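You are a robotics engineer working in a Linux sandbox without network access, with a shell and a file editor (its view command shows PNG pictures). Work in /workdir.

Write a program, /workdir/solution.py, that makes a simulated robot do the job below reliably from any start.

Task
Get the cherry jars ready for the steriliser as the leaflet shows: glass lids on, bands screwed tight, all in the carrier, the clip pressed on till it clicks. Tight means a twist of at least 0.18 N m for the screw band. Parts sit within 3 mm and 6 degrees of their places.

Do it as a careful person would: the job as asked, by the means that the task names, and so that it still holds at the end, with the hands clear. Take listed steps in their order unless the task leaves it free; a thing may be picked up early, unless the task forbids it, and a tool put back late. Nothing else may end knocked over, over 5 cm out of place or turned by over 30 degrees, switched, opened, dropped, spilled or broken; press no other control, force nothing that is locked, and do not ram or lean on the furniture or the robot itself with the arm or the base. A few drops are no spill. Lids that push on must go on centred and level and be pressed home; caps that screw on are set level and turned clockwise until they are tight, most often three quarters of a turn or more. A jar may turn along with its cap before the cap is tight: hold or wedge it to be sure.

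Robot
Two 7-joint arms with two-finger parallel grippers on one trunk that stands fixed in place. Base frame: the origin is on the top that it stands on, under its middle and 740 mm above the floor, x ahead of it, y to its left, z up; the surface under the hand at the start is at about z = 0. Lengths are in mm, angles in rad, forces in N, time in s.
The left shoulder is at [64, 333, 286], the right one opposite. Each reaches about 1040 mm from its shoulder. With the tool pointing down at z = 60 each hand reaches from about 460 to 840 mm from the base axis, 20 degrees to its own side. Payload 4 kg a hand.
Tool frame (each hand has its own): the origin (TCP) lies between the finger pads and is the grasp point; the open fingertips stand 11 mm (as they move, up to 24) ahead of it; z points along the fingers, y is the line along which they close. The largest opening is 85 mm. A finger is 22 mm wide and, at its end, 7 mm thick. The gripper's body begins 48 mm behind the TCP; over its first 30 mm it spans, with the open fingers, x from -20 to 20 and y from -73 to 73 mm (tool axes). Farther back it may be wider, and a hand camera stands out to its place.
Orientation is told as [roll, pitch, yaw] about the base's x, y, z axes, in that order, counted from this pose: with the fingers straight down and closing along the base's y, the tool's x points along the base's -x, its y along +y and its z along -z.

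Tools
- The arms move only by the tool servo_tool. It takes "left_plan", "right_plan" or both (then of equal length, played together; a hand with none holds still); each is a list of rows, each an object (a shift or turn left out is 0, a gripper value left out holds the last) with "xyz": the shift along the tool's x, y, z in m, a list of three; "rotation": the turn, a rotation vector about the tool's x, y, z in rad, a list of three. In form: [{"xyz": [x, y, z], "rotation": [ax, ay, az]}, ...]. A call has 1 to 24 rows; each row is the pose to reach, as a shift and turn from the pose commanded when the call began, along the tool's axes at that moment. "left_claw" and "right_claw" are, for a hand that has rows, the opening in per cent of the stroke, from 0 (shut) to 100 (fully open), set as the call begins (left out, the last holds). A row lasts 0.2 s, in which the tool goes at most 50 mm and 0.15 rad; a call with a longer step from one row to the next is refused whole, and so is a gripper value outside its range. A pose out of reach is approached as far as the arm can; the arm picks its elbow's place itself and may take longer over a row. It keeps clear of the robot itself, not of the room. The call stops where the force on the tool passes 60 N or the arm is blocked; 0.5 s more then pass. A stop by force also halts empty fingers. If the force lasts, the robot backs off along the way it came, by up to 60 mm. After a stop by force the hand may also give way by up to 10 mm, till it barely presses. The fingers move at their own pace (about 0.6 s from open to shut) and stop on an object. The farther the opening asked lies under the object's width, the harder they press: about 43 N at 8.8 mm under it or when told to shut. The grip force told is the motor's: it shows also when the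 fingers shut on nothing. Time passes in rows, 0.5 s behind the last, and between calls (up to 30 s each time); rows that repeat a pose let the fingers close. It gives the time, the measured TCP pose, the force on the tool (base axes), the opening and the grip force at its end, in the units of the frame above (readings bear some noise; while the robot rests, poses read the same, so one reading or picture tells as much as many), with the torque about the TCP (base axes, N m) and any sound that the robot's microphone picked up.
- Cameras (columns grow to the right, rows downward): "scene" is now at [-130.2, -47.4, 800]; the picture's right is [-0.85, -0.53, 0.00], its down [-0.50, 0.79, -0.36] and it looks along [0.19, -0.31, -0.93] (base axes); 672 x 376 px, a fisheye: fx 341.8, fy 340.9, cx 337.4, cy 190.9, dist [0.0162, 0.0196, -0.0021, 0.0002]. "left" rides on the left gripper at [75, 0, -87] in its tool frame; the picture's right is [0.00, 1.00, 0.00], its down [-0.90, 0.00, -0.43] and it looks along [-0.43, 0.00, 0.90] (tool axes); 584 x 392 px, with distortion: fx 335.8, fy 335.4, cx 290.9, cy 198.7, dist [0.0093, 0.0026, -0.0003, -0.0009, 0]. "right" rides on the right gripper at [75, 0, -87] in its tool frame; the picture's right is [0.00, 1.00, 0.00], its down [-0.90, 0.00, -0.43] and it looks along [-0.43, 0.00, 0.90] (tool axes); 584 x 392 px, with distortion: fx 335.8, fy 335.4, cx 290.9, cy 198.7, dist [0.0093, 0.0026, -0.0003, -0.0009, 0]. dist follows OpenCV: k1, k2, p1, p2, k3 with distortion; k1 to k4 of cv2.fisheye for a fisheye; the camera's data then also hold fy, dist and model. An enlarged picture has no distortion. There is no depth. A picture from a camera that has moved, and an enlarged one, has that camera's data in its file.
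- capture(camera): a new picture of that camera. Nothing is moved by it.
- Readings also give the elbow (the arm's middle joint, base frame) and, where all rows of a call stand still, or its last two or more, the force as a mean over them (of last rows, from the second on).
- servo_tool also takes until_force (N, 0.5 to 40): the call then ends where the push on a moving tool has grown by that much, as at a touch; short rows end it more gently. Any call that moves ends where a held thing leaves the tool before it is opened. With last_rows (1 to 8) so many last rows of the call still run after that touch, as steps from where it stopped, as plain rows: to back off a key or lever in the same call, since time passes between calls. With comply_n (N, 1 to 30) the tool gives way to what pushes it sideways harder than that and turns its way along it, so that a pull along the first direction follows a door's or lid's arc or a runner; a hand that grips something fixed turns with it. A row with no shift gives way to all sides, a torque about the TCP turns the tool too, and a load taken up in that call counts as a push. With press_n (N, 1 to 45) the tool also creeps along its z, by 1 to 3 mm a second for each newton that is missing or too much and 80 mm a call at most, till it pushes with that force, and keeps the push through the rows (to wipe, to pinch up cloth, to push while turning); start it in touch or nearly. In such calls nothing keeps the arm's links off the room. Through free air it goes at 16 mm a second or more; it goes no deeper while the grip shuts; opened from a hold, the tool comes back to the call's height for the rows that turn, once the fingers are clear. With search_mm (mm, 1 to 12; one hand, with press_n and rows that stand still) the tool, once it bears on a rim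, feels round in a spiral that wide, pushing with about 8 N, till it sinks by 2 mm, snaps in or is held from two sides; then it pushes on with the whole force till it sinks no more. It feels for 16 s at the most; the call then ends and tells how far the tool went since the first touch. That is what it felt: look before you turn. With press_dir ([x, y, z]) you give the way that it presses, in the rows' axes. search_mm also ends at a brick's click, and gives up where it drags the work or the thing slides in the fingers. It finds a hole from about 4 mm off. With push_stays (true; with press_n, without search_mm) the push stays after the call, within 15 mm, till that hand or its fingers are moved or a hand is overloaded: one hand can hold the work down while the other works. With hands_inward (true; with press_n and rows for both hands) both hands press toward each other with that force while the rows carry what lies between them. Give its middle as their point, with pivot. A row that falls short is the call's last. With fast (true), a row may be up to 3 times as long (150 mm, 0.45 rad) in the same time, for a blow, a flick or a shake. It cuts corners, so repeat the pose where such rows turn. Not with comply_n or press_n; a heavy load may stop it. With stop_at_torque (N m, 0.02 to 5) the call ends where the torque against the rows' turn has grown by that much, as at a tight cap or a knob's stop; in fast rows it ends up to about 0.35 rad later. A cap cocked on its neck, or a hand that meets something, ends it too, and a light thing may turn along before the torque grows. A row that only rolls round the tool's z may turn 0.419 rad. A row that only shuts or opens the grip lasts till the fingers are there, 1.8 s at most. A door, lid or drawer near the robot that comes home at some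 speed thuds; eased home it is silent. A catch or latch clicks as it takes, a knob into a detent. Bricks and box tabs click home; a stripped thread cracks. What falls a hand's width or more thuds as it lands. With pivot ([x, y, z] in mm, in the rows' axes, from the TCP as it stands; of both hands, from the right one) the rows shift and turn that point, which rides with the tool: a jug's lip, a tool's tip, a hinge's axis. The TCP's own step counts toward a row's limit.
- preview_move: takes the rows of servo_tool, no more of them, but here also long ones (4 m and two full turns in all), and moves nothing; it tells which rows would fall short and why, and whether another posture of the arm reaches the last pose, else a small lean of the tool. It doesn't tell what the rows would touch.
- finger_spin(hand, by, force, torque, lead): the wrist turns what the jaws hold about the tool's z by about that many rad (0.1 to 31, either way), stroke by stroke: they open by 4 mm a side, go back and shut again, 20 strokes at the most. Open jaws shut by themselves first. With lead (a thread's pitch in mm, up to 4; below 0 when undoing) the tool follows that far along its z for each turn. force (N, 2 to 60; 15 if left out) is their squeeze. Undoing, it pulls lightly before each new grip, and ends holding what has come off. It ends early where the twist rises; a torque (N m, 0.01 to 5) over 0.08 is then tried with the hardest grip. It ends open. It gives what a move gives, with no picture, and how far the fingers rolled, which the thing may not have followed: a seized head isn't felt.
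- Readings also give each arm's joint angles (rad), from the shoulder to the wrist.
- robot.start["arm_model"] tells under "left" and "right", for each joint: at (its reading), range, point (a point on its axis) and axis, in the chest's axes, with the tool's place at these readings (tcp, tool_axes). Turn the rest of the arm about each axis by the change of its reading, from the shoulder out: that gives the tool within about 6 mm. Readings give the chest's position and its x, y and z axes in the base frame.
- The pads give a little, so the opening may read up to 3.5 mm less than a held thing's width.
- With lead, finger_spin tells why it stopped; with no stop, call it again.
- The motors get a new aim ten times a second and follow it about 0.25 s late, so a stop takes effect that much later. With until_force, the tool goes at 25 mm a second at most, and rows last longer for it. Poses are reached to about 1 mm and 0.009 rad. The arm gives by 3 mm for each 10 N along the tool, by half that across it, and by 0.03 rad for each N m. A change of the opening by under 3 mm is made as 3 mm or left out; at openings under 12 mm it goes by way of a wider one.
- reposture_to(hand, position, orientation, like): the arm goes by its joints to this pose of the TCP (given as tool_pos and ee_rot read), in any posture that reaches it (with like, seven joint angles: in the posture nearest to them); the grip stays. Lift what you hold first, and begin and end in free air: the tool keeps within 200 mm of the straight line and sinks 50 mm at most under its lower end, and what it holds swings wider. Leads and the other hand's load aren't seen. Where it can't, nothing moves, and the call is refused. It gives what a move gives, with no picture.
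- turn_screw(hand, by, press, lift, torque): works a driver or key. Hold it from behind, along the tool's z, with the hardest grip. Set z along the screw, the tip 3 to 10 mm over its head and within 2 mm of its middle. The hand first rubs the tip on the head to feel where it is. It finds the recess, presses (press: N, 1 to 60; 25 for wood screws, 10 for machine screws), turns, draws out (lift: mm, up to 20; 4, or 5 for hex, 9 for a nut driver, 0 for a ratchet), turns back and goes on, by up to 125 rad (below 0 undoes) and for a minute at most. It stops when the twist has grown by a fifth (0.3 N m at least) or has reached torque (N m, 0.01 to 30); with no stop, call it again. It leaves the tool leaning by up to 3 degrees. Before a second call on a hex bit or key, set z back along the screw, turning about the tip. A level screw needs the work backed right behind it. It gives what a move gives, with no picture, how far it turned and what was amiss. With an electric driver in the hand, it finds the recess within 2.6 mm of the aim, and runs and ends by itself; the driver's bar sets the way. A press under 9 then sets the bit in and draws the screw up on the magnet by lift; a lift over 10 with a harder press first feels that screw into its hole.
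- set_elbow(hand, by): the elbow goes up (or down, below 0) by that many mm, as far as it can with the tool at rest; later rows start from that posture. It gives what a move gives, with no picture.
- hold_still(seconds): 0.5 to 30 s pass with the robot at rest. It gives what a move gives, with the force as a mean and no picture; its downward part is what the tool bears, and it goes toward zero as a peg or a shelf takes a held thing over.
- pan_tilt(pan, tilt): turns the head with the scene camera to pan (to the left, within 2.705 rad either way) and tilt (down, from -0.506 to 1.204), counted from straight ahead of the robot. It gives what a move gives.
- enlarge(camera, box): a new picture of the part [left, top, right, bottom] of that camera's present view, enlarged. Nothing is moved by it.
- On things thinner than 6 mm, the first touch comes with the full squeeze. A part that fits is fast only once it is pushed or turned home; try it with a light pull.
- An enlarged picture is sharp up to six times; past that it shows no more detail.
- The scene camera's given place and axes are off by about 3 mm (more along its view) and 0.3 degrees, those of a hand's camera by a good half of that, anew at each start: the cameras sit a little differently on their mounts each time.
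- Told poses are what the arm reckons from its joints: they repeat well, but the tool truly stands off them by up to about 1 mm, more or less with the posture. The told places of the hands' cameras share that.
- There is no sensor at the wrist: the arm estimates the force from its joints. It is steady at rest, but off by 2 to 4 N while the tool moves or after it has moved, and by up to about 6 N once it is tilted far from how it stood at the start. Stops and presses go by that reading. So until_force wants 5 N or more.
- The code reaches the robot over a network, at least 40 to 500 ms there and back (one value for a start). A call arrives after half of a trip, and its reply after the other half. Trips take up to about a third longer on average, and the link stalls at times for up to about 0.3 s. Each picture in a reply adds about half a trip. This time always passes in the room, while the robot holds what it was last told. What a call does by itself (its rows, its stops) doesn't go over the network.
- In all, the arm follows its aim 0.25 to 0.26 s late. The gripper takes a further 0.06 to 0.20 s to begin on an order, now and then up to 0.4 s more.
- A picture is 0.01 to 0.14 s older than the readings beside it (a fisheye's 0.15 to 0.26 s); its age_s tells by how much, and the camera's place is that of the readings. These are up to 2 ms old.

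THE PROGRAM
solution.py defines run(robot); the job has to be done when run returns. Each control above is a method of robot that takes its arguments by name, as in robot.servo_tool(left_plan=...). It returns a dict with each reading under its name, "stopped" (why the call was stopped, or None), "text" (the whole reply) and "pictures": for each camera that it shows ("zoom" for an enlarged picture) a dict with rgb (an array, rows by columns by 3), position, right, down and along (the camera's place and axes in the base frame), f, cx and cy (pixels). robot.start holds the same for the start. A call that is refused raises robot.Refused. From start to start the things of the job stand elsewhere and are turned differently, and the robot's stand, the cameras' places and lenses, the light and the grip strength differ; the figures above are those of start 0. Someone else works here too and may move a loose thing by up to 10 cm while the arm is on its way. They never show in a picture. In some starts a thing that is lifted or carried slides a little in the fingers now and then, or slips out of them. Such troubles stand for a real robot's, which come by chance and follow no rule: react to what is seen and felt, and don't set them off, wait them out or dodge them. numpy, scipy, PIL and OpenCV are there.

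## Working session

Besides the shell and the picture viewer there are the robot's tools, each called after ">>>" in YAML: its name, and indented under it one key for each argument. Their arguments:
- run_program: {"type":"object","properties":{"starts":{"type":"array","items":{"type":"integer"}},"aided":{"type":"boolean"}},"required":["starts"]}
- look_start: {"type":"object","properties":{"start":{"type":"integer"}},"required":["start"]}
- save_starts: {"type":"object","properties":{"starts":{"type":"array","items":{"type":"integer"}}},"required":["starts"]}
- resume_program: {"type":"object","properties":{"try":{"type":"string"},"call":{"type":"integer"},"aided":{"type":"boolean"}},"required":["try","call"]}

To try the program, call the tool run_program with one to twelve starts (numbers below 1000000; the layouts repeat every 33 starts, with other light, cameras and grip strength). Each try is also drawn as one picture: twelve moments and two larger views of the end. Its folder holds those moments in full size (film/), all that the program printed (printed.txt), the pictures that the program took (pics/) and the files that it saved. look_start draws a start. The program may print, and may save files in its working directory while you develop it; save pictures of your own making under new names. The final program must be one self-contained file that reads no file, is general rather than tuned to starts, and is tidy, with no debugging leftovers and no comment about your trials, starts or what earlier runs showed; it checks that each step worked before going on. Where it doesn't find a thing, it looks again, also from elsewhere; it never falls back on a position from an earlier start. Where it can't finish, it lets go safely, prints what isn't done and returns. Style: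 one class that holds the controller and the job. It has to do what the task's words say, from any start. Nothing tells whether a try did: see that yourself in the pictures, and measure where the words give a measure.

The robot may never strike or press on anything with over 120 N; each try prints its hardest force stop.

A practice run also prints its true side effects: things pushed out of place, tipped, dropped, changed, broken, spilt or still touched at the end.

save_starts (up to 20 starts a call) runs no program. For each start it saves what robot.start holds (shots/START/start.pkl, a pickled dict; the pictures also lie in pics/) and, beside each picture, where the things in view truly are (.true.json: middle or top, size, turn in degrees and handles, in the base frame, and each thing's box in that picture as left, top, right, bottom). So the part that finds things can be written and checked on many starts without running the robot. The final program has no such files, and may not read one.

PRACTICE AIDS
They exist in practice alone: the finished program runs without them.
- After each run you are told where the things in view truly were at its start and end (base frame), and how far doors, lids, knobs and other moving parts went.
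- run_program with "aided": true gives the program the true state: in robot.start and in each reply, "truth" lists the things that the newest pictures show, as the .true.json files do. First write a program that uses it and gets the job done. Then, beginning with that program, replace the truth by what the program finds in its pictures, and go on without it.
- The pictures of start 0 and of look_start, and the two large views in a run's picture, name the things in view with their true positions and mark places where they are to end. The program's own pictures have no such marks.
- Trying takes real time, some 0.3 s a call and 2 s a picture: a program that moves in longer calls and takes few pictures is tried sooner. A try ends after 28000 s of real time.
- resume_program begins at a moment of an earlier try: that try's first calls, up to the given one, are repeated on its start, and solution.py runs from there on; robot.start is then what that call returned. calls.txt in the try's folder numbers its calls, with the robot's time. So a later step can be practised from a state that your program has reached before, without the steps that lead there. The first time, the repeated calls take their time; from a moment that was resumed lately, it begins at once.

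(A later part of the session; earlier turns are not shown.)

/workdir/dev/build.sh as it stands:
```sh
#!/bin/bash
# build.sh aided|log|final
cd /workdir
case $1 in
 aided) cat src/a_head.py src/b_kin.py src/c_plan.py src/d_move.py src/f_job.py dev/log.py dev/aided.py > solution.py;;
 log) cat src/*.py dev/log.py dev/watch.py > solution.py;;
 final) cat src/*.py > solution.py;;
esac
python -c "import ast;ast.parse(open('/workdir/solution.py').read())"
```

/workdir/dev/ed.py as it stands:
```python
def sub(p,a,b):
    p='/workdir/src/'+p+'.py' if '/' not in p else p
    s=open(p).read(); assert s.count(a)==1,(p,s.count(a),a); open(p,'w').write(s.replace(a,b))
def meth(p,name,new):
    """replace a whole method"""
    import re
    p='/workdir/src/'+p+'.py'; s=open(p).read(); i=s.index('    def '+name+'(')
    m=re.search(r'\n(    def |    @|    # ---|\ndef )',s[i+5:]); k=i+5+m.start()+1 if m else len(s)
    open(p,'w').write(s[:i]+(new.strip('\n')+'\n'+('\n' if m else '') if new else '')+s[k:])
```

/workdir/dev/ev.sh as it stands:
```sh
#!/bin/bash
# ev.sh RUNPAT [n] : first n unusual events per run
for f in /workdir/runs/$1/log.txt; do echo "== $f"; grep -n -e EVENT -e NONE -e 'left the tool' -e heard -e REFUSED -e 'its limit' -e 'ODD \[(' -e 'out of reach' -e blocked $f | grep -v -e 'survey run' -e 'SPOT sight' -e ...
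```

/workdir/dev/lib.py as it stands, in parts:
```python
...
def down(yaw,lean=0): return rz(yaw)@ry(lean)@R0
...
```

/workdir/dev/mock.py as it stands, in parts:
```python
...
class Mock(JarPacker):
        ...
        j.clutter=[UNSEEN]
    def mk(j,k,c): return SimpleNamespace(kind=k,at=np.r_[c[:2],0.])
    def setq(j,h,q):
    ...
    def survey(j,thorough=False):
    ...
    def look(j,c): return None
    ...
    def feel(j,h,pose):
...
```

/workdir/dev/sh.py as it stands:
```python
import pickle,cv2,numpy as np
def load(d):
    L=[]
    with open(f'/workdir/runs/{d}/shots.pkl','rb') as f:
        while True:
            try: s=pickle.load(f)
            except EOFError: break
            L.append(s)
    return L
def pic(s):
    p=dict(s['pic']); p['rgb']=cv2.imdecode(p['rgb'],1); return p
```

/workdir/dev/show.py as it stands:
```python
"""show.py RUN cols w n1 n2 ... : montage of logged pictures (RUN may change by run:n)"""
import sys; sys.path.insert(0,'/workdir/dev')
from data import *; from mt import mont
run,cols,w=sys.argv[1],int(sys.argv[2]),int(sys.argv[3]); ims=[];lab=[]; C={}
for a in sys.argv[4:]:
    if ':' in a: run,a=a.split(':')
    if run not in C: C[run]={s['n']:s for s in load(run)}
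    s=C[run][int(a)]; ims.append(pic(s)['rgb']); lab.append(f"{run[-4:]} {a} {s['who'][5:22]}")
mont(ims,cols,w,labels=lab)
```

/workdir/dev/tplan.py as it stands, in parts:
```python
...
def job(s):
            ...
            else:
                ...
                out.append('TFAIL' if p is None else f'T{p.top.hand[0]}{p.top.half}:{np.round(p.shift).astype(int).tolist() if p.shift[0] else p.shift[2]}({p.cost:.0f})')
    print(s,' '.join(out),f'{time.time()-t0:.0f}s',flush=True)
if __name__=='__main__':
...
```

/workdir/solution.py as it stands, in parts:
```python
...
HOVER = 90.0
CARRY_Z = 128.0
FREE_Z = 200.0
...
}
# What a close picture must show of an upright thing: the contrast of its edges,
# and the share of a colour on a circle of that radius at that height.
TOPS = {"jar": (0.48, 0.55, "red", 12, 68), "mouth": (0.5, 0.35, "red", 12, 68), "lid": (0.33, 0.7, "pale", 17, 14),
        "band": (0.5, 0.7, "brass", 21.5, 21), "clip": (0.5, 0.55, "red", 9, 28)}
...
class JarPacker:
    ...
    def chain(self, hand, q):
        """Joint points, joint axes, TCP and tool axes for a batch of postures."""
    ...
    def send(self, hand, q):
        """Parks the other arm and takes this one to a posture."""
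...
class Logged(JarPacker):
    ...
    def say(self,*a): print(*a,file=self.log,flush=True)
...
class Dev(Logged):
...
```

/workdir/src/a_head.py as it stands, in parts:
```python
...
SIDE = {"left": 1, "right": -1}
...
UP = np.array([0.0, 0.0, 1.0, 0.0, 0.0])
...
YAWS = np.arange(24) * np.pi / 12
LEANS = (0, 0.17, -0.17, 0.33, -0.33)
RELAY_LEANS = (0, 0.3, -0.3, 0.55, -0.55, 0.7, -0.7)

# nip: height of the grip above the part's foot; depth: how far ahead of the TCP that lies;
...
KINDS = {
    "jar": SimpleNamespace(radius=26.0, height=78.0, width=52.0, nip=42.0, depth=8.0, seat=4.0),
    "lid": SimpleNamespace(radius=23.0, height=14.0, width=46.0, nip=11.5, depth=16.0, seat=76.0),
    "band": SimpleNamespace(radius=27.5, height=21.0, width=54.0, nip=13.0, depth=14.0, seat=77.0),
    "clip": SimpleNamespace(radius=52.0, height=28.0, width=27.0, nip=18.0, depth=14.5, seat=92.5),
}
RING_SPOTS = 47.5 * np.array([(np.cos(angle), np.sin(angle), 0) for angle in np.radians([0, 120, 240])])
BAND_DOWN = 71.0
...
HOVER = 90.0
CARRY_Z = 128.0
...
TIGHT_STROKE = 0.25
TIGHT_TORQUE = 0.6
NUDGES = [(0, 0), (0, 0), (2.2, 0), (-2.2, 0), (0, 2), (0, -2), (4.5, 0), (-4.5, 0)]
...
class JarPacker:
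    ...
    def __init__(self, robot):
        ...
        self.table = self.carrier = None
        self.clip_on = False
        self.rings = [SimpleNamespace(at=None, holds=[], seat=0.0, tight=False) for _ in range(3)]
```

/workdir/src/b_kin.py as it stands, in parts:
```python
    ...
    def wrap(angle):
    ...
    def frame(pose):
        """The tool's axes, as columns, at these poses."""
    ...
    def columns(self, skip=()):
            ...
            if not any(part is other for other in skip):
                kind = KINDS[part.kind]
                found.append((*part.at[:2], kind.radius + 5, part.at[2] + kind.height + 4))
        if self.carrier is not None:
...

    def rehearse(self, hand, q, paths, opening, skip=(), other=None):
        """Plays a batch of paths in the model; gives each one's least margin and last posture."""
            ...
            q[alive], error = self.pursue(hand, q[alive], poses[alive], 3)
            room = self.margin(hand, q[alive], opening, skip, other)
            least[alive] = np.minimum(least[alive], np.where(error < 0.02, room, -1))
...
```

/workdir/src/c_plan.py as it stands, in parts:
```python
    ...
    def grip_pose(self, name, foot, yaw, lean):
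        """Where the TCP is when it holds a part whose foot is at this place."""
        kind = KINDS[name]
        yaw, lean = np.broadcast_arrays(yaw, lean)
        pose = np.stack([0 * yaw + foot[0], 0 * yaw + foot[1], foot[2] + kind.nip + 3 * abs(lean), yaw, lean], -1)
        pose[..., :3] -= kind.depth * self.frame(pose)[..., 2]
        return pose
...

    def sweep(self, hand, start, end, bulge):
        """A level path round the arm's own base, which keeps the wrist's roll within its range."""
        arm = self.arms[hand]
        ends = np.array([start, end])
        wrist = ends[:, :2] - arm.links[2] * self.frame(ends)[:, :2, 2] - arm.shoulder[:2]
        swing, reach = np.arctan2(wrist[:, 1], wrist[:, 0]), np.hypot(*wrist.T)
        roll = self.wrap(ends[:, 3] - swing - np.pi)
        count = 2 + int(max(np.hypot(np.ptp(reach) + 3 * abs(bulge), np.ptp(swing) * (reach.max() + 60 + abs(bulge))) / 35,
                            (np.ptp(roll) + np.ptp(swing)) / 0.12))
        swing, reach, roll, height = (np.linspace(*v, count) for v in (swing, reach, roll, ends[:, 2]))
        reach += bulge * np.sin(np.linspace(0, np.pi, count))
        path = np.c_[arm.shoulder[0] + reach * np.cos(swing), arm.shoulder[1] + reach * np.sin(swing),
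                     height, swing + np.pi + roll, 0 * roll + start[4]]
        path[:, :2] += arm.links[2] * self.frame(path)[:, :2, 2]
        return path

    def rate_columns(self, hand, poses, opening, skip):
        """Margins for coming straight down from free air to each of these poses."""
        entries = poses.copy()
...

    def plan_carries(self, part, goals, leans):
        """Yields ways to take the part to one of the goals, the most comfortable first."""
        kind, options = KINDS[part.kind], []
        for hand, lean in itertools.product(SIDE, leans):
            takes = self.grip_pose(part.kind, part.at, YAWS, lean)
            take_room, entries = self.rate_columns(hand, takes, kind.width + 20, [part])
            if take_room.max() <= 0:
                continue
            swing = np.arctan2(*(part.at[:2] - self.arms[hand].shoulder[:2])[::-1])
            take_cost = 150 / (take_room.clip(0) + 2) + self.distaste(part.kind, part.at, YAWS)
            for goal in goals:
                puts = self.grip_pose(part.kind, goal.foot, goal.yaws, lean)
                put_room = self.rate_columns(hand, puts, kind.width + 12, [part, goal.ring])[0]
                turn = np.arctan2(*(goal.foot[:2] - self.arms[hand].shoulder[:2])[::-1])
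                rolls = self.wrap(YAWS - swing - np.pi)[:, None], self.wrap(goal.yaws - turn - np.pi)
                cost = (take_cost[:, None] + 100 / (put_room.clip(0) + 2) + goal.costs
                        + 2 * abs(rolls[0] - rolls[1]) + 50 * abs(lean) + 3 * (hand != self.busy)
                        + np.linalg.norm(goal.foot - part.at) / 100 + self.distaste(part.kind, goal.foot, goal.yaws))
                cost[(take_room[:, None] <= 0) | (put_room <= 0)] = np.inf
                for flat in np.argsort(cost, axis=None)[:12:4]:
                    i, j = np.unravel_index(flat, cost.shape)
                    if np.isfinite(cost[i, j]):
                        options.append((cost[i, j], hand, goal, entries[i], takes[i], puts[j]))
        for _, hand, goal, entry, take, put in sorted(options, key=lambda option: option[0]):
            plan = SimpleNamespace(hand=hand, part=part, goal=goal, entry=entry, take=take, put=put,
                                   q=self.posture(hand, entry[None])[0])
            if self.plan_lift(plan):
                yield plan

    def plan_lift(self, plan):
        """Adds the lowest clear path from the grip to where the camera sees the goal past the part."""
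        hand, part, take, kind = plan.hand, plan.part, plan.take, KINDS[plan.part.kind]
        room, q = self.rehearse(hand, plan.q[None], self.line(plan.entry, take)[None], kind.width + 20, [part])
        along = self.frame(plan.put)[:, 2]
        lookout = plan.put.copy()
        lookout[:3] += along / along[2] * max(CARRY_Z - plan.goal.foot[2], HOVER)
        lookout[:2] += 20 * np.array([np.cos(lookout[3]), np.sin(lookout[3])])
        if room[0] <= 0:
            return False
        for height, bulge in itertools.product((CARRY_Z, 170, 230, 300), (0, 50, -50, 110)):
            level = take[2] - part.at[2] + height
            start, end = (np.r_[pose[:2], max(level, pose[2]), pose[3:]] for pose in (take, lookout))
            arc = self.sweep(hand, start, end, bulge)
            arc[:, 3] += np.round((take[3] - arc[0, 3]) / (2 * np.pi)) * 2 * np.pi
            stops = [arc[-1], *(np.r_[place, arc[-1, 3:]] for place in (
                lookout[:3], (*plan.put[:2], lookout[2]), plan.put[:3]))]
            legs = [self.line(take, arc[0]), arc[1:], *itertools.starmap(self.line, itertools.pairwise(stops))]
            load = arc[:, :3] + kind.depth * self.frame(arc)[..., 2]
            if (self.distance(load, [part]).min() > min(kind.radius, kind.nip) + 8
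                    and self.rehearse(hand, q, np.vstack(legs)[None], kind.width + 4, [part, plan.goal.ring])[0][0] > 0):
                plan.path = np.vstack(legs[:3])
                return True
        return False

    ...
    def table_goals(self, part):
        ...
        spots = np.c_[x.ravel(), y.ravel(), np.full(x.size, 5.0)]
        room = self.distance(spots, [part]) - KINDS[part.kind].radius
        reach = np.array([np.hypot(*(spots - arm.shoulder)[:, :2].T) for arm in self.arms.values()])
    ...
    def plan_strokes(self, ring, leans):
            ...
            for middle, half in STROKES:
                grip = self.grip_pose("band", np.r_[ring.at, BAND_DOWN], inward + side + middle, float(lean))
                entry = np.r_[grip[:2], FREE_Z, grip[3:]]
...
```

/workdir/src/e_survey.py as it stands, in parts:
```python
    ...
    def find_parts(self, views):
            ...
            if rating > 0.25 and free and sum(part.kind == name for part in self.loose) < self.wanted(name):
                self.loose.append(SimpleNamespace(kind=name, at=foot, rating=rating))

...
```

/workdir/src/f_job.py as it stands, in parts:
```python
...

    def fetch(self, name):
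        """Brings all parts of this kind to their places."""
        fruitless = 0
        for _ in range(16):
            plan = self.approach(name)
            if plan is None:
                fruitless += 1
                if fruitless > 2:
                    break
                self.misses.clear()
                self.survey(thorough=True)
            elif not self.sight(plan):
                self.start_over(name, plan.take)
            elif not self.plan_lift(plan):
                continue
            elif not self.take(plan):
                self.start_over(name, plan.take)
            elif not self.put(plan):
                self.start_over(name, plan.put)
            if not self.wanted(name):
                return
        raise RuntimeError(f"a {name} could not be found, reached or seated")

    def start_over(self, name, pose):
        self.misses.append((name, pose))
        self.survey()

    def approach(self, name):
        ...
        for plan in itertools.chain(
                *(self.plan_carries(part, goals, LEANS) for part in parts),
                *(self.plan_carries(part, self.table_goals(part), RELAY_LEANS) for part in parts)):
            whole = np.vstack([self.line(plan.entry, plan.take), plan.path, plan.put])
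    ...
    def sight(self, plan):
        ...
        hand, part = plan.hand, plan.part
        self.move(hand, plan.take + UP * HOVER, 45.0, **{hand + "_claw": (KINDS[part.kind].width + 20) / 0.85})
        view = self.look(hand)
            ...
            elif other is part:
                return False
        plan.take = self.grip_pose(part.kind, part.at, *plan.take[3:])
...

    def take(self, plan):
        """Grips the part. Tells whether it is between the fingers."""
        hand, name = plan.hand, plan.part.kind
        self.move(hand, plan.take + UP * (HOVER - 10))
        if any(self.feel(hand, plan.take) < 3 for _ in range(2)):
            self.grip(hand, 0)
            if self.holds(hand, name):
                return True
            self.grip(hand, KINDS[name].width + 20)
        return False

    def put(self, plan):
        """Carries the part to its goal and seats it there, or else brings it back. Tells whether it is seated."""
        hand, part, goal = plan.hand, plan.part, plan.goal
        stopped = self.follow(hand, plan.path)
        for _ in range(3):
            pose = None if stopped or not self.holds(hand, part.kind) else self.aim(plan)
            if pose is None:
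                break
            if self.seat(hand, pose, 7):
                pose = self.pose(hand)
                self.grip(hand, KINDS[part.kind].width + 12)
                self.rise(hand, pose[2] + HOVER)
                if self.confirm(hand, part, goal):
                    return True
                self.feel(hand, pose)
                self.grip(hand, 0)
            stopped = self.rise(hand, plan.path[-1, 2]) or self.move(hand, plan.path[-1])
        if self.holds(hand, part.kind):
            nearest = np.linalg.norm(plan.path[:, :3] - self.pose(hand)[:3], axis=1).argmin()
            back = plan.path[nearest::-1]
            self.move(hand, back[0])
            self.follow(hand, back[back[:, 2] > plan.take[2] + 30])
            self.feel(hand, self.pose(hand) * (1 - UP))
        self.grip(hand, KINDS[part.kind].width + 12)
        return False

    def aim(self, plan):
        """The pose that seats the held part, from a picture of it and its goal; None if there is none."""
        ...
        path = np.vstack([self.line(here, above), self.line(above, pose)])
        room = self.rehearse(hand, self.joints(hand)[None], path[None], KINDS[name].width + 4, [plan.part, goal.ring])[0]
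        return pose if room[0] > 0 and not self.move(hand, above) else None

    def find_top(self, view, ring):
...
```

```bash
cd /workdir; bash dev/ev.sh '032*' 8 170; grep -e TABLE -e EVENT -e 'RESULT put' runs/032_start151/log.txt | sed "s/('\(lid\|band\|clip\)', [^)]*),\? *//g" | cut -c1-200; grep roll.twist runs/032_start159/log.txt | sed 's/.*Tz//' | tr '\n' '|' | cut -c1-900
```

```text
== /workdir/runs/032_start151/log.txt
127:EVENT fail sight jar 
185:EVENT fail sight jar 
== /workdir/runs/032_start159/log.txt
123:EVENT fail put jar 
146:EVENT fail sight jar 
731:575 1040s press_clip L 5 {'press_n': 45, 'press_dir': [-0.0019999996666626835, 0.0, 0.9999979999986667]} [147.9, -201.9, 145.2] [0.004, 0.002, -2.88] F [-1.4, 15.6, 4
EVENT survey run
TABLE 5 4s car [151.29 183.85   1.68] [('jar', [-120.0, 294.0], 0.67), ('jar', [-89.0, 392.0], 0.6), ('jar', [135.0, -21.0], 0.56), ] [[-122.54, 895.83, 0.56, 235.0], [282.12, 189.82, 0.58, 225.0]] 34
RESULT put jar 
RESULT put jar 
EVENT survey fetch
TABLE 5 4s car [147.17 176.73   1.66] [('jar', [-90.0, 393.0], 0.61), ] [[-126.55, 901.16, 0.53, 240.0], [280.02, 193.1, 0.57, 220.0]] 29
TABLE 9 7s car [147.17 176.73   1.66] [('jar', [-90.0, 393.0], 0.61), ] [[-122.54, 895.83, 0.56, 235.0], [276.67, 198.2, 0.58, 215.0]] 35
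TABLE 13 10s car [147.17 176.73   1.66] [('jar', [-90.0, 393.0], 0.63), ] [[-125.62, 895.95, 0.55, 230.0], [278.44, 195.7, 0.57, 215.0]] 35
EVENT fail sight jar 
EVENT survey start_over
TABLE 5 4s car [147.17 176.73   1.66] [('jar', [-90.0, 393.0], 0.38)] [[-122.54, 895.83, 0.56, 235.0], [282.12, 189.82, 0.58, 225.0]] 33
EVENT survey fetch
TABLE 5 4s car [147.17 176.73   1.66] [('jar', [-90.0, 393.0], 0.59), ] [[-122.54, 895.83, 0.56, 235.0], [282.12, 189.82, 0.58, 225.0]] 32
TABLE 9 7s car [147.17 176.73   1.66] [('jar', [-90.0, 393.0], 0.59), ] [[-122.54, 895.83, 0.56, 235.0], [276.67, 198.2, 0.58, 215.0]] 33
TABLE 13 11s car [147.17 176.73   1.66] [('jar', [-90.0, 392.0], 0.61), ] [[-125.62, 895.95, 0.55, 230.0], [278.44, 195.7, 0.57, 215.0]] 39
EVENT fail sight jar 
EVENT survey start_over
TABLE 5 4s car [147.17 176.73   1.66] [('jar', [-90.0, 392.0], 0.37)] [[-122.54, 895.83, 0.56, 235.0], [282.12, 189.82, 0.58, 225.0]] 30
 0.11 0.15 w 54.7 q3 -0.127 | 0.03 0.05 w 54.7 q3 -0.14 | 0.4 -0.21 w 54.7 q3 -0.148 | 0.01 0.19 w 54.7 q3 -0.01 | -0.07 0.17 w 54.7 q3 -0.021 | 0.06 0.05 w 54.7 q3 -0.03 | 0.41 -0.43 w 54.7 q3 -0.04 | 0.72 -0.52 w 54.7 q3 -0.049 | -0.15 0.21 w 54.7 q3 0.087 | 0.42 -0.39 w 54.7 q3 0.079 | 0.48 -0.32 w 54.7 q3 0.072 | 0.78 -0.51 w 54.7 q3 0.065 |
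```

```bash
cd /workdir && grep -B4 -m1 roll.twist runs/032_start159/log.txt | sed 's/\[.*Tz/ /' | cut -c1-120; sed -n 112,123p runs/032_start159/log.txt | cut -c1-190; sed -n 141,146p runs/032_start159/log.txt | cut -c1-190; sed -n 123,127p runs/032_start151/log.txt | cut -c1-190;  sed -n 182,185p runs/032_start151/log.txt | cut -c1-190
```

```text
310 624s tighten<screw L 6 {}   -0.22 0.45 w 54.7 q3 -0.117 
311 628s feel<tighten R 14 {'until_force': 8}   0.42 -0.25 w 70.3 q3 0.012 
312 631s feel<tighten R 11 {'until_force': 8}   0.53 -0.26 w 70.3 q3 -0.003 
313 633s grip<twist<tighten<screw R 1 {'right_claw': 0.0}   0.52 -0.12 w 51.7 q3 -0.002 
314 634s roll<twist<tighten L 1 {}   0.11 0.15 w 54.7 q3 -0.127 
RESULT take jar 
78 168s put<fetch L 24 {} [145.1, -180.9, 178.9] [-0.004, 0.332, 1.675] F [-0.2, -1.2, -1.6] Tz -0.09 0.04 w 51.3 q3 0.349 
79 169s put<fetch L 2 {} [143.9, -186.8, 178.2] [-0.002, 0.332, 1.749] F [-0.4, -1.1, -0.3] Tz -0.25 0.04 w 51.3 q3 0.387 
80 look<aim<put<fetch PIC left
HELD jar (0.0, 'true', ([0.4, -0.4, -1.0], 0, 171.0))
CARRIER ([1.66, 2.26, 0.02], 71.3, 'true', ([-0.5, -0.4, 0.5], 0, -49.0))
81 170s put<fetch L 1 {} [143.9, -186.8, 178.3] [-0.002, 0.333, 1.749] F [-0.5, -1.1, -0.3] Tz -0.25 0.04 w 51.3 q3 0.387 
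82 176s put<fetch L 24 {} [143.4, 62.0, 114.7] [0.005, 0.33, 0.264] F [-0.5, -0.9, 0.0] Tz -0.11 0.03 w 51.3 q3 -0.084 
83 177s put<fetch L 1 {} [143.8, 62.4, 82.6] [0.005, 0.331, 0.265] F [0.4, -0.9, 0.4] Tz -0.1 0.03 w 51.3 q3 -0.119 
84 179s feel<put<fetch L 14 {'until_force': 8} [143.8, 62.0, 50.3] [0.002, 0.333, 0.264] F [0.6, 0.2, -0.1] Tz -0.23 0.04 w 51.3 q3 -0.15 ['stopped in row 7 (left hand): the force on the too
85 180s grip<put<fetch L 1 {'left_claw': 75.3} [143.8, 62.0, 50.4] [0.002, 0.333, 0.264] F [0.7, 0.3, 2.1] Tz -0.27 0.05 w 63.8 q3 -0.15 
EVENT fail put jar 
100 211s swing<travel<send<approach<fetch L 0 {} [144.0, 56.3, 199.9] [0.002, -0.327, 2.618] F [1.1, -0.2, 1.2] Tz -0.26 0.03 w 85.1 q3 -0.037 
101 reachable<approach<fetch preview_move {} ['every row is in reach']
102 212s sight<fetch L 2 {'left_claw': 84.7} [144.4, 56.1, 140.3] [0.0, -0.334, 2.616] F [2.6, -0.1, 1.6] Tz 0.04 0.01 w 71.8 q3 -0.047 
103 look<sight<fetch PIC left
SPOT sight jar NONE con 0.31 col 0.82 moved [15.4, 22.3] true ([-26.7, 46.4, 0.0], 0, 79.0)
EVENT fail sight jar 
93 reachable<approach<fetch preview_move {} ['every row is in reach']
94 215s sight<fetch L 2 {'left_claw': 84.7} [-93.4, 389.2, 140.3] [-0.005, -0.705, 0.791] F [-1.5, -0.5, -1.3] Tz 0.07 -0.09 w 72.3 q3 -0.155 
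95 look<sight<fetch PIC left
SPOT sight jar NONE con 0.48 col 0.51 moved [1.9, -1.4] true ([-0.9, -0.3, 0.0], 0, 133.0)
EVENT fail sight jar 
142 322s sight<fetch L 2 {'left_claw': 84.7} [-92.8, 389.0, 140.0] [0.002, -0.703, 0.784] F [-1.9, 0.1, -2.6] Tz -0.13 -0.21 w 72.3 q3 -0.155 
143 look<sight<fetch PIC left
SPOT sight jar NONE con 0.48 col 0.52 moved [1.6, -1.1] true ([-0.9, -0.2, 0.0], 0, 133.0)
EVENT fail sight jar 
```

```bash
cd /workdir && python dev/show.py 032_start151 2 584 95 032_start159:80
```

```text
(no output)
```

View /workdir/dev/t.jpg

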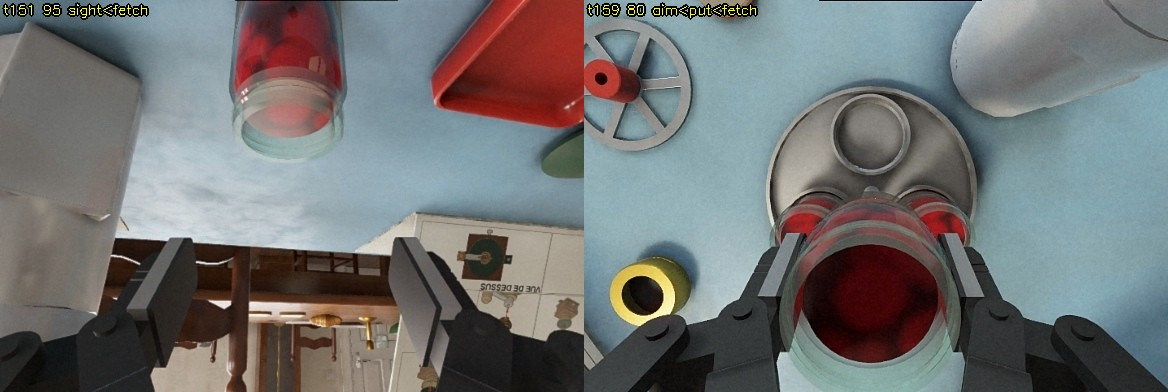

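```bash
cd /workdir && cp -r src bak/src_ctx6b
cat > /tmp/p.py <<'E'
import sys; sys.path.insert(0,'/workdir/dev')
from ed import *
sub('a_head','''LEANS = (0, 0.17, -0.17, 0.33, -0.33)
RELAY_LEANS = (0, 0.3, -0.3, 0.55, -0.55, 0.7, -0.7)
''','''# The hand's lean as it takes a part and as it puts it down.
LEANS = [(lean, lean) for lean in (0, 0.17, -0.17, 0.33, -0.33)]
RELAY_LEANS = [(lean, lean) for lean in (0, 0.3, -0.3, 0.55, -0.55, 0.7, -0.7)]
QUARTER_TURNS = [(-0.2, 1.37), (-0.5, 1.07), (-0.78, 0.79), (0.6, -0.97), (0.9, -0.67)]
''')
sub('a_head','''RING_SPOTS =''','''# How a part may lie after a fall. turns: the leans that tip it so far that it comes to rest on its
# next face; rest: the height of the grip when it is let go.
FALLEN = {
    "lying jar": SimpleNamespace(radius=44.0, height=52.0, width=52.0, nip=26.0, depth=8.0,
                                 rest=39.0, turns=QUARTER_TURNS),
    "upturned jar": SimpleNamespace(radius=26.0, height=78.0, width=52.0, nip=44.0, depth=8.0,
                                    rest=26.0, turns=QUARTER_TURNS),
    "upturned lid": SimpleNamespace(radius=23.0, height=14.0, width=46.0, nip=14.2, depth=11.0,
                                    rest=19.0, turns=[(-0.8, 1.18)]),
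    "lying band": SimpleNamespace(radius=29.0, height=55.0, width=54.0, nip=27.0, depth=10.0,
                                  rest=18.0, turns=[(-0.1, 1.05), (-0.5, 0.85), (-0.8, 0.6), (0.45, -0.8), (0.8, -0.6)]),
    "upturned band": SimpleNamespace(radius=27.5, height=21.0, width=54.0, nip=14.5, depth=11.0,
                                     rest=27.0, turns=[(-0.88, 1.27), (-0.6, 0.97)]),
}
SHAPES = KINDS | FALLEN
RING_SPOTS =''')
sub('a_head','TIGHT_TORQUE = 0.6','TIGHT_TORQUE = 0.75')
sub('b_kin','''                kind = KINDS[part.kind]
                found.append((*part.at[:2], kind.radius + 5, part.at[2] + kind.height + 4))''','''                shape = SHAPES[part.shape]
                found.append((*part.at[:2], shape.radius + 5, part.at[2] + shape.height + 4))''')
sub('b_kin','''    def rehearse(self, hand, q, paths, opening, skip=(), other=None):''','''    def rehearse(self, hand, q, paths, opening, skip=(), other=None, grace=0.0):''')
sub('b_kin','''            room = self.margin(hand, q[alive], opening, skip, other)''','''            room = self.margin(hand, q[alive], opening, skip, other) + grace''')
sub('c_plan','''        kind = KINDS[name]
        yaw, lean = np.broadcast_arrays(yaw, lean)
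        pose = np.stack([0 * yaw + foot[0], 0 * yaw + foot[1], foot[2] + kind.nip + 3 * abs(lean), yaw, lean], -1)
        pose[..., :3] -= kind.depth * self.frame(pose)[..., 2]''','''        shape = SHAPES[name]
        pose = np.stack(np.broadcast_arrays(foot[0], foot[1], foot[2] + shape.nip + 3 * abs(lean), yaw, lean), -1)
        pose[..., :3] -= shape.depth * self.frame(pose)[..., 2]''')
meth('c_plan','sweep','''
    def sweep(self, hand, start, end, bulge):
        """A level path round the arm's own base, which keeps the wrist's roll within its range."""
        arm = self.arms[hand]
        ends = np.array([start, end])
        wrist = ends[:, :2] - arm.links[2] * self.frame(ends)[:, :2, 2] - arm.shoulder[:2]
        swing, reach = np.arctan2(wrist[:, 1], wrist[:, 0]), np.hypot(*wrist.T)
        roll = self.wrap(ends[:, 3] - swing - np.pi)
        swing, reach, roll, height, lean = np.linspace(*np.c_[swing, reach, roll, ends[:, 2], ends[:, 4]], 100).T
        reach += bulge * np.sin(np.linspace(0, np.pi, 100))
        path = np.c_[reach * np.cos(swing), reach * np.sin(swing), height, swing + roll, lean]
        path[:, 3] += start[3] - path[0, 3]
        path[:, :2] += arm.shoulder[:2] + arm.links[2] * self.frame(path)[:, :2, 2]
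        steps = np.diff(path, axis=0, prepend=path[:1])
        rows = np.maximum(np.linalg.norm(steps[:, :3], axis=1) / 32, np.linalg.norm(steps[:, 3:], axis=1) / 0.1).cumsum()
        marks = np.linspace(0, rows[-1], int(rows[-1]) + 2)
        return np.array([np.interp(marks, rows, values) for values in path.T]).T
''')
meth('c_plan','plan_carries','''
    def plan_carries(self, part, goals, leans):
        """Yields ways to take the part to one of the goals, the most comfortable first."""
        shape, options = SHAPES[part.shape], []
        for hand, (lean, tipped) in itertools.product(SIDE, leans):
            yaws = YAWS
            if part.shape.startswith("lying"):
                yaws = part.heading + np.array([0, np.pi])[[tipped <= lean, tipped >= lean]]
            takes = self.grip_pose(part.shape, part.at, yaws, lean)
            take_room, entries = self.rate_columns(hand, takes, shape.width + 20, [part])
            if take_room.max() <= 0:
                continue
            postures = self.posture(hand, entries)
            take_cost = 150 / (take_room.clip(0) + 2) + self.distaste(part.kind, part.at, yaws)
            for goal in goals:
                foot = goal.foot if tipped == lean else goal.foot + [0, 0, shape.rest - shape.nip]
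                puts = self.grip_pose(part.shape, foot, goal.yaws, tipped)
                put_room, above = self.rate_columns(hand, puts, shape.width + 12, [part, goal.ring])
                wrist_turns = np.abs(postures[:, None] - self.posture(hand, above))[..., [4, 6]].sum(2)
                cost = (take_cost[:, None] + 100 / (put_room.clip(0) + 2) + goal.costs
                        + 2 * wrist_turns + 50 * abs(lean) - 5 * lean + 3 * (hand != self.busy)
                        + np.linalg.norm(goal.foot - part.at) / 100 + self.distaste(part.kind, goal.foot, goal.yaws))
                cost[(take_room[:, None] <= 0) | (put_room <= 0)] = np.inf
                for flat in np.argsort(cost, axis=None)[:12:4]:
                    i, j = np.unravel_index(flat, cost.shape)
                    if np.isfinite(cost[i, j]):
                        options.append(SimpleNamespace(cost=cost[i, j], hand=hand, part=part, goal=goal,
                                                       entry=entries[i], q=postures[i], take=takes[i], put=puts[j]))
        yield from filter(self.plan_lift, sorted(options, key=lambda plan: plan.cost))
''')
meth('c_plan','plan_lift','''
    def plan_lift(self, plan):
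        """Adds the lowest clear path from the grip to where the camera sees the goal past the part."""
        hand, part, take, shape = plan.hand, plan.part, plan.take, SHAPES[plan.part.shape]
        room, q = self.rehearse(hand, plan.q[None], self.line(plan.entry, take)[None], shape.width + 20, [part])
        if room[0] <= 0:
            return False
        lookout = plan.put + UP * max(CARRY_Z - plan.goal.foot[2], HOVER)
        if part.shape in KINDS:
            back = 20 + (lookout[2] - plan.put[2]) * np.tan(lookout[4])
            lookout[:2] += back * np.array([np.cos(lookout[3]), np.sin(lookout[3])])
        for height, bulge in itertools.product((CARRY_Z, 170, 230, 300), (0, 50, -50, 110)):
            level = take[2] - part.at[2] + height
            arc = self.sweep(hand, *(np.r_[pose[:2], max(level, pose[2]), pose[3:]] for pose in (take, lookout)), bulge)
            stops = [arc[-1], *(np.r_[place, arc[-1, 3:]] for place in (
                lookout[:3], (*plan.put[:2], lookout[2]), plan.put[:3]))]
            legs = [self.line(take, arc[0]), arc[1:], *itertools.starmap(self.line, itertools.pairwise(stops))]
            load = arc[:, :3] + shape.depth * self.frame(arc)[..., 2]
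            if (self.distance(load, [part]).min() > min(shape.radius, shape.nip) + 8
                    and self.rehearse(hand, q, np.vstack(legs)[None], shape.width + 4, [part, plan.goal.ring])[0][0] > 0):
                plan.path = np.vstack(legs[:3])
                return True
        return False
''')
sub('c_plan','- KINDS[part.kind].radius','- SHAPES[part.shape].radius')
sub('c_plan','inward + side + middle, float(lean))','inward + side + middle, lean)')
meth('f_job','fetch','''
    def fetch(self, name):
        """Brings all parts of this kind to their places."""
        fruitless = 0
        for _ in range(30):
            plan = self.approach(name)
            if plan is None:
                fruitless += 1
                if fruitless > 3:
                    break
                self.misses.clear()
                self.survey(thorough=True)
            elif plan.part.shape in FALLEN:
                self.turn_over(plan)
            elif not self.sight(plan):
                self.start_over(name, plan.take)
            elif plan.part.shape in FALLEN or not self.plan_lift(plan):
                continue
            elif not self.take(plan):
                self.start_over(name, plan.take)
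            elif not self.put(plan):
                self.start_over(name, plan.put)
            if not self.wanted(name):
                return
        raise RuntimeError(f"a {name} could not be found, reached or seated")
''')
sub('f_job','''                *(self.plan_carries(part, goals, LEANS) for part in parts),
''','''                *(self.plan_carries(part, goals, LEANS) for part in parts if part.shape in KINDS),
                *(self.plan_carries(part, self.table_goals(part), FALLEN[part.shape].turns)
                  for part in parts if part.shape in FALLEN),
''')
sub('f_job','plan.take + UP * HOVER, 45.0,','plan.take + UP * (HOVER + 35 * min(plan.take[4], 0)), 45.0,')
meth('f_job','take','''
    def take(self, plan):
        """Grips the part. Tells whether it is between the fingers."""
        hand, name = plan.hand, plan.part.kind
        height = min(self.pose(hand)[2], plan.take[2] + HOVER - 10)
        self.move(hand, np.r_[plan.take[:2], height, plan.take[3:]], **{hand + "_claw": (KINDS[name].width + 20) / 0.85})
        if any(self.feel(hand, plan.take) < 3 for _ in range(2)):
            self.grip(hand, 0)
            if self.holds(hand, name):
                return True
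            self.grip(hand, KINDS[name].width + 20)
        return False

    def turn_over(self, plan):
        """Sets a fallen part down on a free spot, tipped as planned, and looks how it has come to rest."""
        hand, name = plan.hand, plan.part.kind
        if not self.take(plan):
            self.misses.append((name, plan.take))
        elif self.follow(hand, plan.path):
            self.bring_back(plan)
        else:
            self.feel(hand, plan.put - UP * 12)
            self.grip(hand, KINDS[name].width + 20)
        self.survey()

    def bring_back(self, plan):
        """Returns the part along its path if the hand still holds it, and opens the fingers."""
        hand, name = plan.hand, plan.part.kind
        if self.holds(hand, name):
            nearest = np.linalg.norm(plan.path[:, :3] - self.pose(hand)[:3], axis=1).argmin()
            back = plan.path[nearest::-1]
            self.move(hand, back[0])
            self.follow(hand, back[back[:, 2] > plan.take[2] + 30])
            self.feel(hand, self.pose(hand) * (1 - UP))
        else:
            self.dropped = True
        self.grip(hand, KINDS[name].width + 12)
''')
s=open('/workdir/src/f_job.py').read()
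i=s.index("        if self.holds(hand, part.kind):\n            nearest"); k=s.index("        return False",i)
open('/workdir/src/f_job.py','w').write(s[:i]+"        self.bring_back(plan)\n"+s[k:])
sub('f_job','''        room = self.rehearse(hand, self.joints(hand)[None], path[None], KINDS[name].width + 4, [plan.part, goal.ring])[0]
        return pose if room[0] > 0 and not self.move(hand, above) else None''','''        room = self.rehearse(hand, self.joints(hand)[None], path[None], KINDS[name].width + 4,
                             [plan.part, goal.ring], grace=3)[0]
        return pose if room[0] > 0 and self.reachable(hand, path) and not self.move(hand, above) else None''')
sub('a_head','''        self.clip_on = False
''','''        self.clip_on = self.dropped = False
''')
sub('e_survey','SimpleNamespace(kind=name, at=foot, rating=rating)','SimpleNamespace(kind=name, shape=name, at=foot, heading=0.0, rating=rating)')
sub('/workdir/dev/mock.py','SimpleNamespace(kind=k,at=','SimpleNamespace(kind=k,shape=k,heading=0.,at=')
E
python /tmp/p.py && cat > dev/tfall.py <<'E'
"""feasibility of turn-over plans for random fallen parts"""
import sys; sys.path.insert(0,'/workdir/dev')
from mock import *
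for s in map(int,sys.argv[1:]):
    out=[]; t0=time.time()
    for shape in FALLEN:
        j=Mock(s%33,1+s//33); j.clutter=[]; name=shape.split()[1]; done=list(KINDS)[:list(KINDS).index(name)]
        j.loose=[p for p in j.loose if p.kind not in done]
        for r in j.rings: r.holds=list(done)
        p=[p for p in j.loose if p.kind==name][s%2]; p.shape=shape; p.heading=j.rng.uniform(0,7); tag=''
        for k in range(3):
            plan=next(j.plan_carries(p,j.table_goals(p),FALLEN[shape].turns),None)
            if plan: tag+=f'{plan.hand[0]}{plan.take[4]:+.1f}h{plan.path[:,2].max():.0f}'; break
            plan=next(j.plan_carries(p,j.table_goals(p),RELAY_LEANS),None)
            if not plan: tag+='NONE'; break
            tag+='~'; p.at=plan.goal.foot; p.heading+=plan.put[3]-plan.take[3]
        out.append(shape[0]+name[0]+':'+tag)
    print(s,*out,f'{time.time()-t0:.0f}s',flush=True)
E
export OMP_NUM_THREADS=1; (python dev/tfall.py $(seq 0 2 32) > /tmp/a.txt 2>&1 & python dev/tfall.py $(seq 1 2 32) >/tmp/b.txt 2>&1; wait); cat /tmp/a.txt /tmp/b.txt
```

```text
0 lj:l-0.5h174 uj:l-0.5h181 ul:r-0.8h194 lb:l-0.1h165 ub:r-0.6h164 2s
2 lj:r-0.2h173 uj:r-0.5h181 ul:r-0.8h155 lb:l-0.1h337 ub:l-0.6h195 3s
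4 lj:r-0.2h334 uj:r+0.6h180 ul:r-0.8h155 lb:l-0.1h337 ub:l-0.6h164 3s
6 lj:NONE uj:r+0.6h180 ul:~l-0.8h155 lb:l-0.1h207 ub:l-0.6h164 8s
8 lj:l-0.5h174 uj:r+0.6h222 ul:l-0.8h155 lb:r-0.1h165 ub:r-0.6h164 2s
10 lj:l+0.6h174 uj:r-0.5h181 ul:l-0.8h155 lb:l-0.1h165 ub:l-0.6h164 2s
12 lj:l-0.5h174 uj:r+0.6h180 ul:r-0.8h155 lb:r+0.5h165 ub:l-0.6h164 5s
14 lj:l-0.2h173 uj:r+0.6h180 ul:r-0.8h155 lb:l+0.8h206 ub:l-0.6h164 4s
16 lj:l-0.2h173 uj:l+0.6h180 ul:l-0.8h155 lb:l+0.5h165 ub:r-0.6h164 2s
18 lj:r-0.2h173 uj:r+0.6h180 ul:r-0.8h194 lb:r-0.5h165 ub:l-0.6h255 3s
20 lj:l-0.2h264 uj:l+0.6h222 ul:r-0.8h194 lb:r-0.1h207 ub:l-0.6h164 2s
22 lj:r+0.6h174 uj:r+0.6h180 ul:l-0.8h155 lb:l+0.5h165 ub:l-0.6h164 4s
24 lj:r-0.2h173 uj:r+0.6h180 ul:r-0.8h194 lb:l-0.1h165 ub:l-0.6h164 4s
26 lj:l-0.2h334 uj:l-0.5h181 ul:r-0.8h155 lb:l-0.1h165 ub:l-0.6h164 3s
28 lj:l-0.2h173 uj:r+0.6h222 ul:r-0.8h155 lb:~l-0.1h165 ub:r-0.6h164 2s
30 lj:l-0.5h205 uj:r+0.6h222 ul:r-0.8h155 lb:r-0.1h207 ub:l-0.6h164 3s
32 lj:~l-0.2h173 uj:r-0.5h181 ul:r-0.8h155 lb:l-0.1h207 ub:l-0.6h164 4s
1 lj:l-0.5h174 uj:r+0.6h180 ul:~l-0.8h155 lb:l-0.1h165 ub:r-0.6h164 4s
3 lj:l-0.5h174 uj:r+0.6h352 ul:r-0.8h194 lb:l+0.5h165 ub:l-0.6h164 5s
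5 lj:r-0.2h173 uj:r+0.6h180 ul:r-0.8h155 lb:l-0.1h165 ub:l-0.6h164 3s
7 lj:NONE uj:l-0.5h353 ul:l-0.8h155 lb:r-0.1h337 ub:l-0.6h325 4s
9 lj:l-0.2h173 uj:l+0.6h180 ul:r-0.8h194 lb:l-0.1h267 ub:l-0.6h255 3s
11 lj:~r-0.2h264 uj:r+0.6h180 ul:r-0.8h155 lb:r-0.1h165 ub:l-0.6h164 3s
13 lj:NONE uj:r-0.5h181 ul:r-0.8h155 lb:r-0.1h165 ub:l-0.6h164 4s
15 lj:~l-0.5h265 uj:l+0.6h180 ul:l-0.8h254 lb:r-0.1h207 ub:l-0.6h164 5s
17 lj:l+0.6h174 uj:r-0.5h181 ul:r-0.8h155 lb:l-0.1h267 ub:l-0.6h195 5s
19 lj:~r-0.2h173 uj:r+0.6h352 ul:l-0.8h155 lb:l-0.1h207 ub:l-0.6h164 10s
21 lj:r-0.2h173 uj:r+0.6h352 ul:r-0.8h194 lb:l-0.1h207 ub:l-0.6h255 4s
23 lj:l-0.5h174 uj:l+0.6h180 ul:l-0.8h155 lb:l-0.1h337 ub:l-0.6h195 3s
25 lj:l-0.5h205 uj:r+0.6h180 ul:r-0.8h155 lb:r-0.1h165 ub:r-0.6h164 3s
27 lj:r+0.9h334 uj:r+0.6h180 ul:r-0.8h155 lb:r+0.5h165 ub:r-0.6h164 4s
29 lj:r-0.5h174 uj:r-0.5h181 ul:r-0.8h254 lb:r-0.1h207 ub:l-0.6h164 4s
31 lj:r-0.2h173 uj:r+0.6h180 ul:r-0.8h155 lb:r-0.1h165 ub:l-0.6h164 2s
```

```bash
cd /workdir && cat > /tmp/q.py <<'E'
import sys; sys.path.insert(0,'dev')
from data import *
for run in('025_start100','025_start115','023_start16'):
  seen=set()
  for s in load(run):
    for t in s['truth'] or []:
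        if t.get('tilt',0)>8:
            k=str(t['centre'])
            if k not in seen: seen.add(k); print(run,s['n'],s['cam'],t)
E
python /tmp/q.py | cut -c1-330 | head -8
```

```text
025_start100 70 left {'name': 'cherry jar', 'centre': [237.0, 401.0, 25.0], 'size': [52.0, 52.0, 78.0], 'yaw': 2.0, 'tilt': 91, 'foot_top_z': [-12.0, 62.0]}
025_start115 283 left {'name': 'screw band', 'centre': [310.0, 15.0, 89.0], 'size': [55.0, 55.0, 21.0], 'yaw': 77.0, 'tilt': 38, 'foot_top_z': [57.0, 121.0]}
025_start115 533 left {'name': 'glass lid', 'centre': [370.0, 227.0, 7.0], 'size': [46.0, 46.0, 14.0], 'yaw': 171.0, 'tilt': 180, 'foot_top_z': [0.0, 14.0]}
025_start115 533 left {'name': 'cherry jar', 'centre': [304.0, 116.0, 44.0], 'size': [52.0, 52.0, 78.0], 'yaw': -37.0, 'tilt': 62, 'foot_top_z': [-3.0, 90.0]}
025_start115 533 left {'name': 'screw band', 'centre': [224.0, 113.0, 21.0], 'size': [55.0, 55.0, 21.0], 'yaw': -4.0, 'tilt': 165, 'foot_top_z': [1.0, 41.0]}
025_start115 712 left {'name': 'glass lid', 'centre': [420.0, -91.0, 7.0], 'size': [46.0, 46.0, 14.0], 'yaw': -14.0, 'tilt': 180, 'foot_top_z': [0.0, 14.0]}
025_start115 712 left {'name': 'cherry jar', 'centre': [319.0, -124.0, 25.0], 'size': [52.0, 52.0, 78.0], 'yaw': -79.0, 'tilt': 91, 'foot_top_z': [-12.0, 62.0]}
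025_start115 712 left {'name': 'cherry jar', 'centre': [303.0, 116.0, 44.0], 'size': [52.0, 52.0, 78.0], 'yaw': -37.0, 'tilt': 62, 'foot_top_z': [-3.0, 90.0]}
```

```bash
cd /workdir && cat > /tmp/p.py <<'E'
import sys; sys.path.insert(0,'/workdir/dev')
from ed import *
sub('c_plan','''        yield from filter(self.plan_lift, sorted(options, key=lambda plan: plan.cost))
''','''        options.sort(key=lambda plan: plan.cost)
        yield from (plan for plan in options[:10] if self.plan_lift(plan, CARRY_HEIGHTS[:2]))
        yield from filter(self.plan_lift, options)
''')
sub('c_plan','def plan_lift(self, plan):','def plan_lift(self, plan, heights=CARRY_HEIGHTS):')
sub('c_plan','itertools.product((CARRY_Z, 170, 230, 300), (0','itertools.product(heights, (0')
sub('c_plan','max(CARRY_Z - plan','max(heights[0] - plan')
sub('a_head','CARRY_Z = 128.0','CARRY_HEIGHTS = (128.0, 170.0, 230.0, 300.0)')
sub('a_head','''# What a close picture must show of an upright thing: the contrast of its edges,
# and the share of a colour on a circle of that radius at that height.
TOPS = {"jar": (0.48, 0.55, "red", 12, 68), "mouth": (0.5, 0.35, "red", 12, 68),''','''# What a close picture must show of an upright thing: the contrast of its edges,
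# and the share of a colour on a circle of that radius at that height.
TOPS = {"jar": (0.45, 0.7, "red", 16, 50), "mouth": (0.5, 0.35, "red", 12, 64),''')
E
python /tmp/p.py && cat > dev/x_turn.py <<'E'

ABORT=False
def run(robot):
    j=Dev(robot); j.survey(); rng=np.random.default_rng(int(robot.start['left_tool_pos'][0]*10))
    for k in('jar','lid','band'): FALLEN['fake '+k]=SHAPES['fake '+k]=SimpleNamespace(**vars(FALLEN['upturned '+k]))
    FALLEN['fake band'].turns=[(-0.6,0.97)]; FALLEN['upturned band'].turns=FALLEN['upturned band'].turns[:1]; FALLEN['fake lid'].nip=18
    for name in('lid','band','jar'):
        p=min((p for p in j.loose if p.kind==name),key=lambda p:np.linalg.norm(p.at-[320,-100,0])); p.shape='fake '+name; further=True
        for step in range(6):
            plan=None
            for plan in itertools.chain(j.plan_carries(p,j.table_goals(p),FALLEN[p.shape].turns),j.plan_carries(p,j.table_goals(p),RELAY_LEANS)):
                if j.send(plan.hand,plan.q) and j.reachable(plan.hand,np.vstack([j.line(plan.entry,plan.take),plan.path,plan.put])): break
            else: j.say('EVENT noplan',p.shape); break
            j.turn_over(plan)
            T=[t for t in j.all.values() if t[0]==name]; t=min(T,key=lambda t:np.hypot(*(t[1][:2]-plan.goal.foot[:2]))-200*(t[3]>8))
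            turned=plan.put[4]-plan.take[4]
            head=plan.put[3]+np.pi*((turned<0)+p.shape.startswith('upt')) if turned else p.heading+plan.put[3]-plan.take[3]
            j.say('EVENT turned',p.shape,plan.take[4],plan.put[4],'->',t,'off',(t[1][:2]-plan.goal.foot[:2]).round(),'head',round(float(j.wrap(head)),2))
            at=np.r_[t[1][:2],0.]; j.loose=[o for o in j.loose if np.linalg.norm(o.at-at)>45]; j.clutter=[c for c in j.clutter if np.hypot(*(c[:2]-at[:2]))>70]
            p=SimpleNamespace(kind=name,shape=name,at=at,heading=head); j.loose.append(p)
            if t[3]<8:
                if step: break
                p.shape='fake '+name; continue
            p.shape=('lying ' if t[3]<135 else 'upturned ')+name; n=0
            for _ in range(30):
                hand=plan.hand; pose=j.grip_pose(name,at+np.r_[rng.normal(0,6,2),0],rng.uniform(0,7),rng.choice([0,0,0,.17,-.17,.33,-.33]))
                room,e=j.rate_columns(hand,pose[None],72,[p])
                if room[0]>0 and j.send(hand,j.posture(hand,e)[0]):
                    j.move(hand,pose+UP*(HOVER+35*min(pose[4],0)),**{hand+'_claw':(KINDS[name].width+20)/.85}); j.look(hand); j.say('CLOSE',j.n,p.shape,round(float(head),3),*at[:2]); n+=1
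                    if n==3: break
            if p.shape.startswith('lying') and further: p.heading+=np.pi; further=False
E
bash dev/build.sh log; cat dev/x_turn.py >> solution.py; grep -n CARRY_Z solution.py; OMP_NUM_THREADS=1 python dev/mock.py 19 27
```

```text
19 jR noroute jR+0.2 jL-0.3h281 lL+0.2 lL+0.3 lL-0.3 bR bR bR-0.2 Tr:105/13- Tr:[129, -156, 260]/19- Tr:[176, -223, 260]/19- cR | 794s cpu17
27 jL jL+0.2 jL+0.3h281 lL+0.2 lR-0.3 ~lR lL-0.2 bL bR-0.3 bL+0.3 Tl:50/4 Tl:105/18- noroute noroute noroute noroute noroute noroute Tl:105/11- cL | 900s cpu13
```

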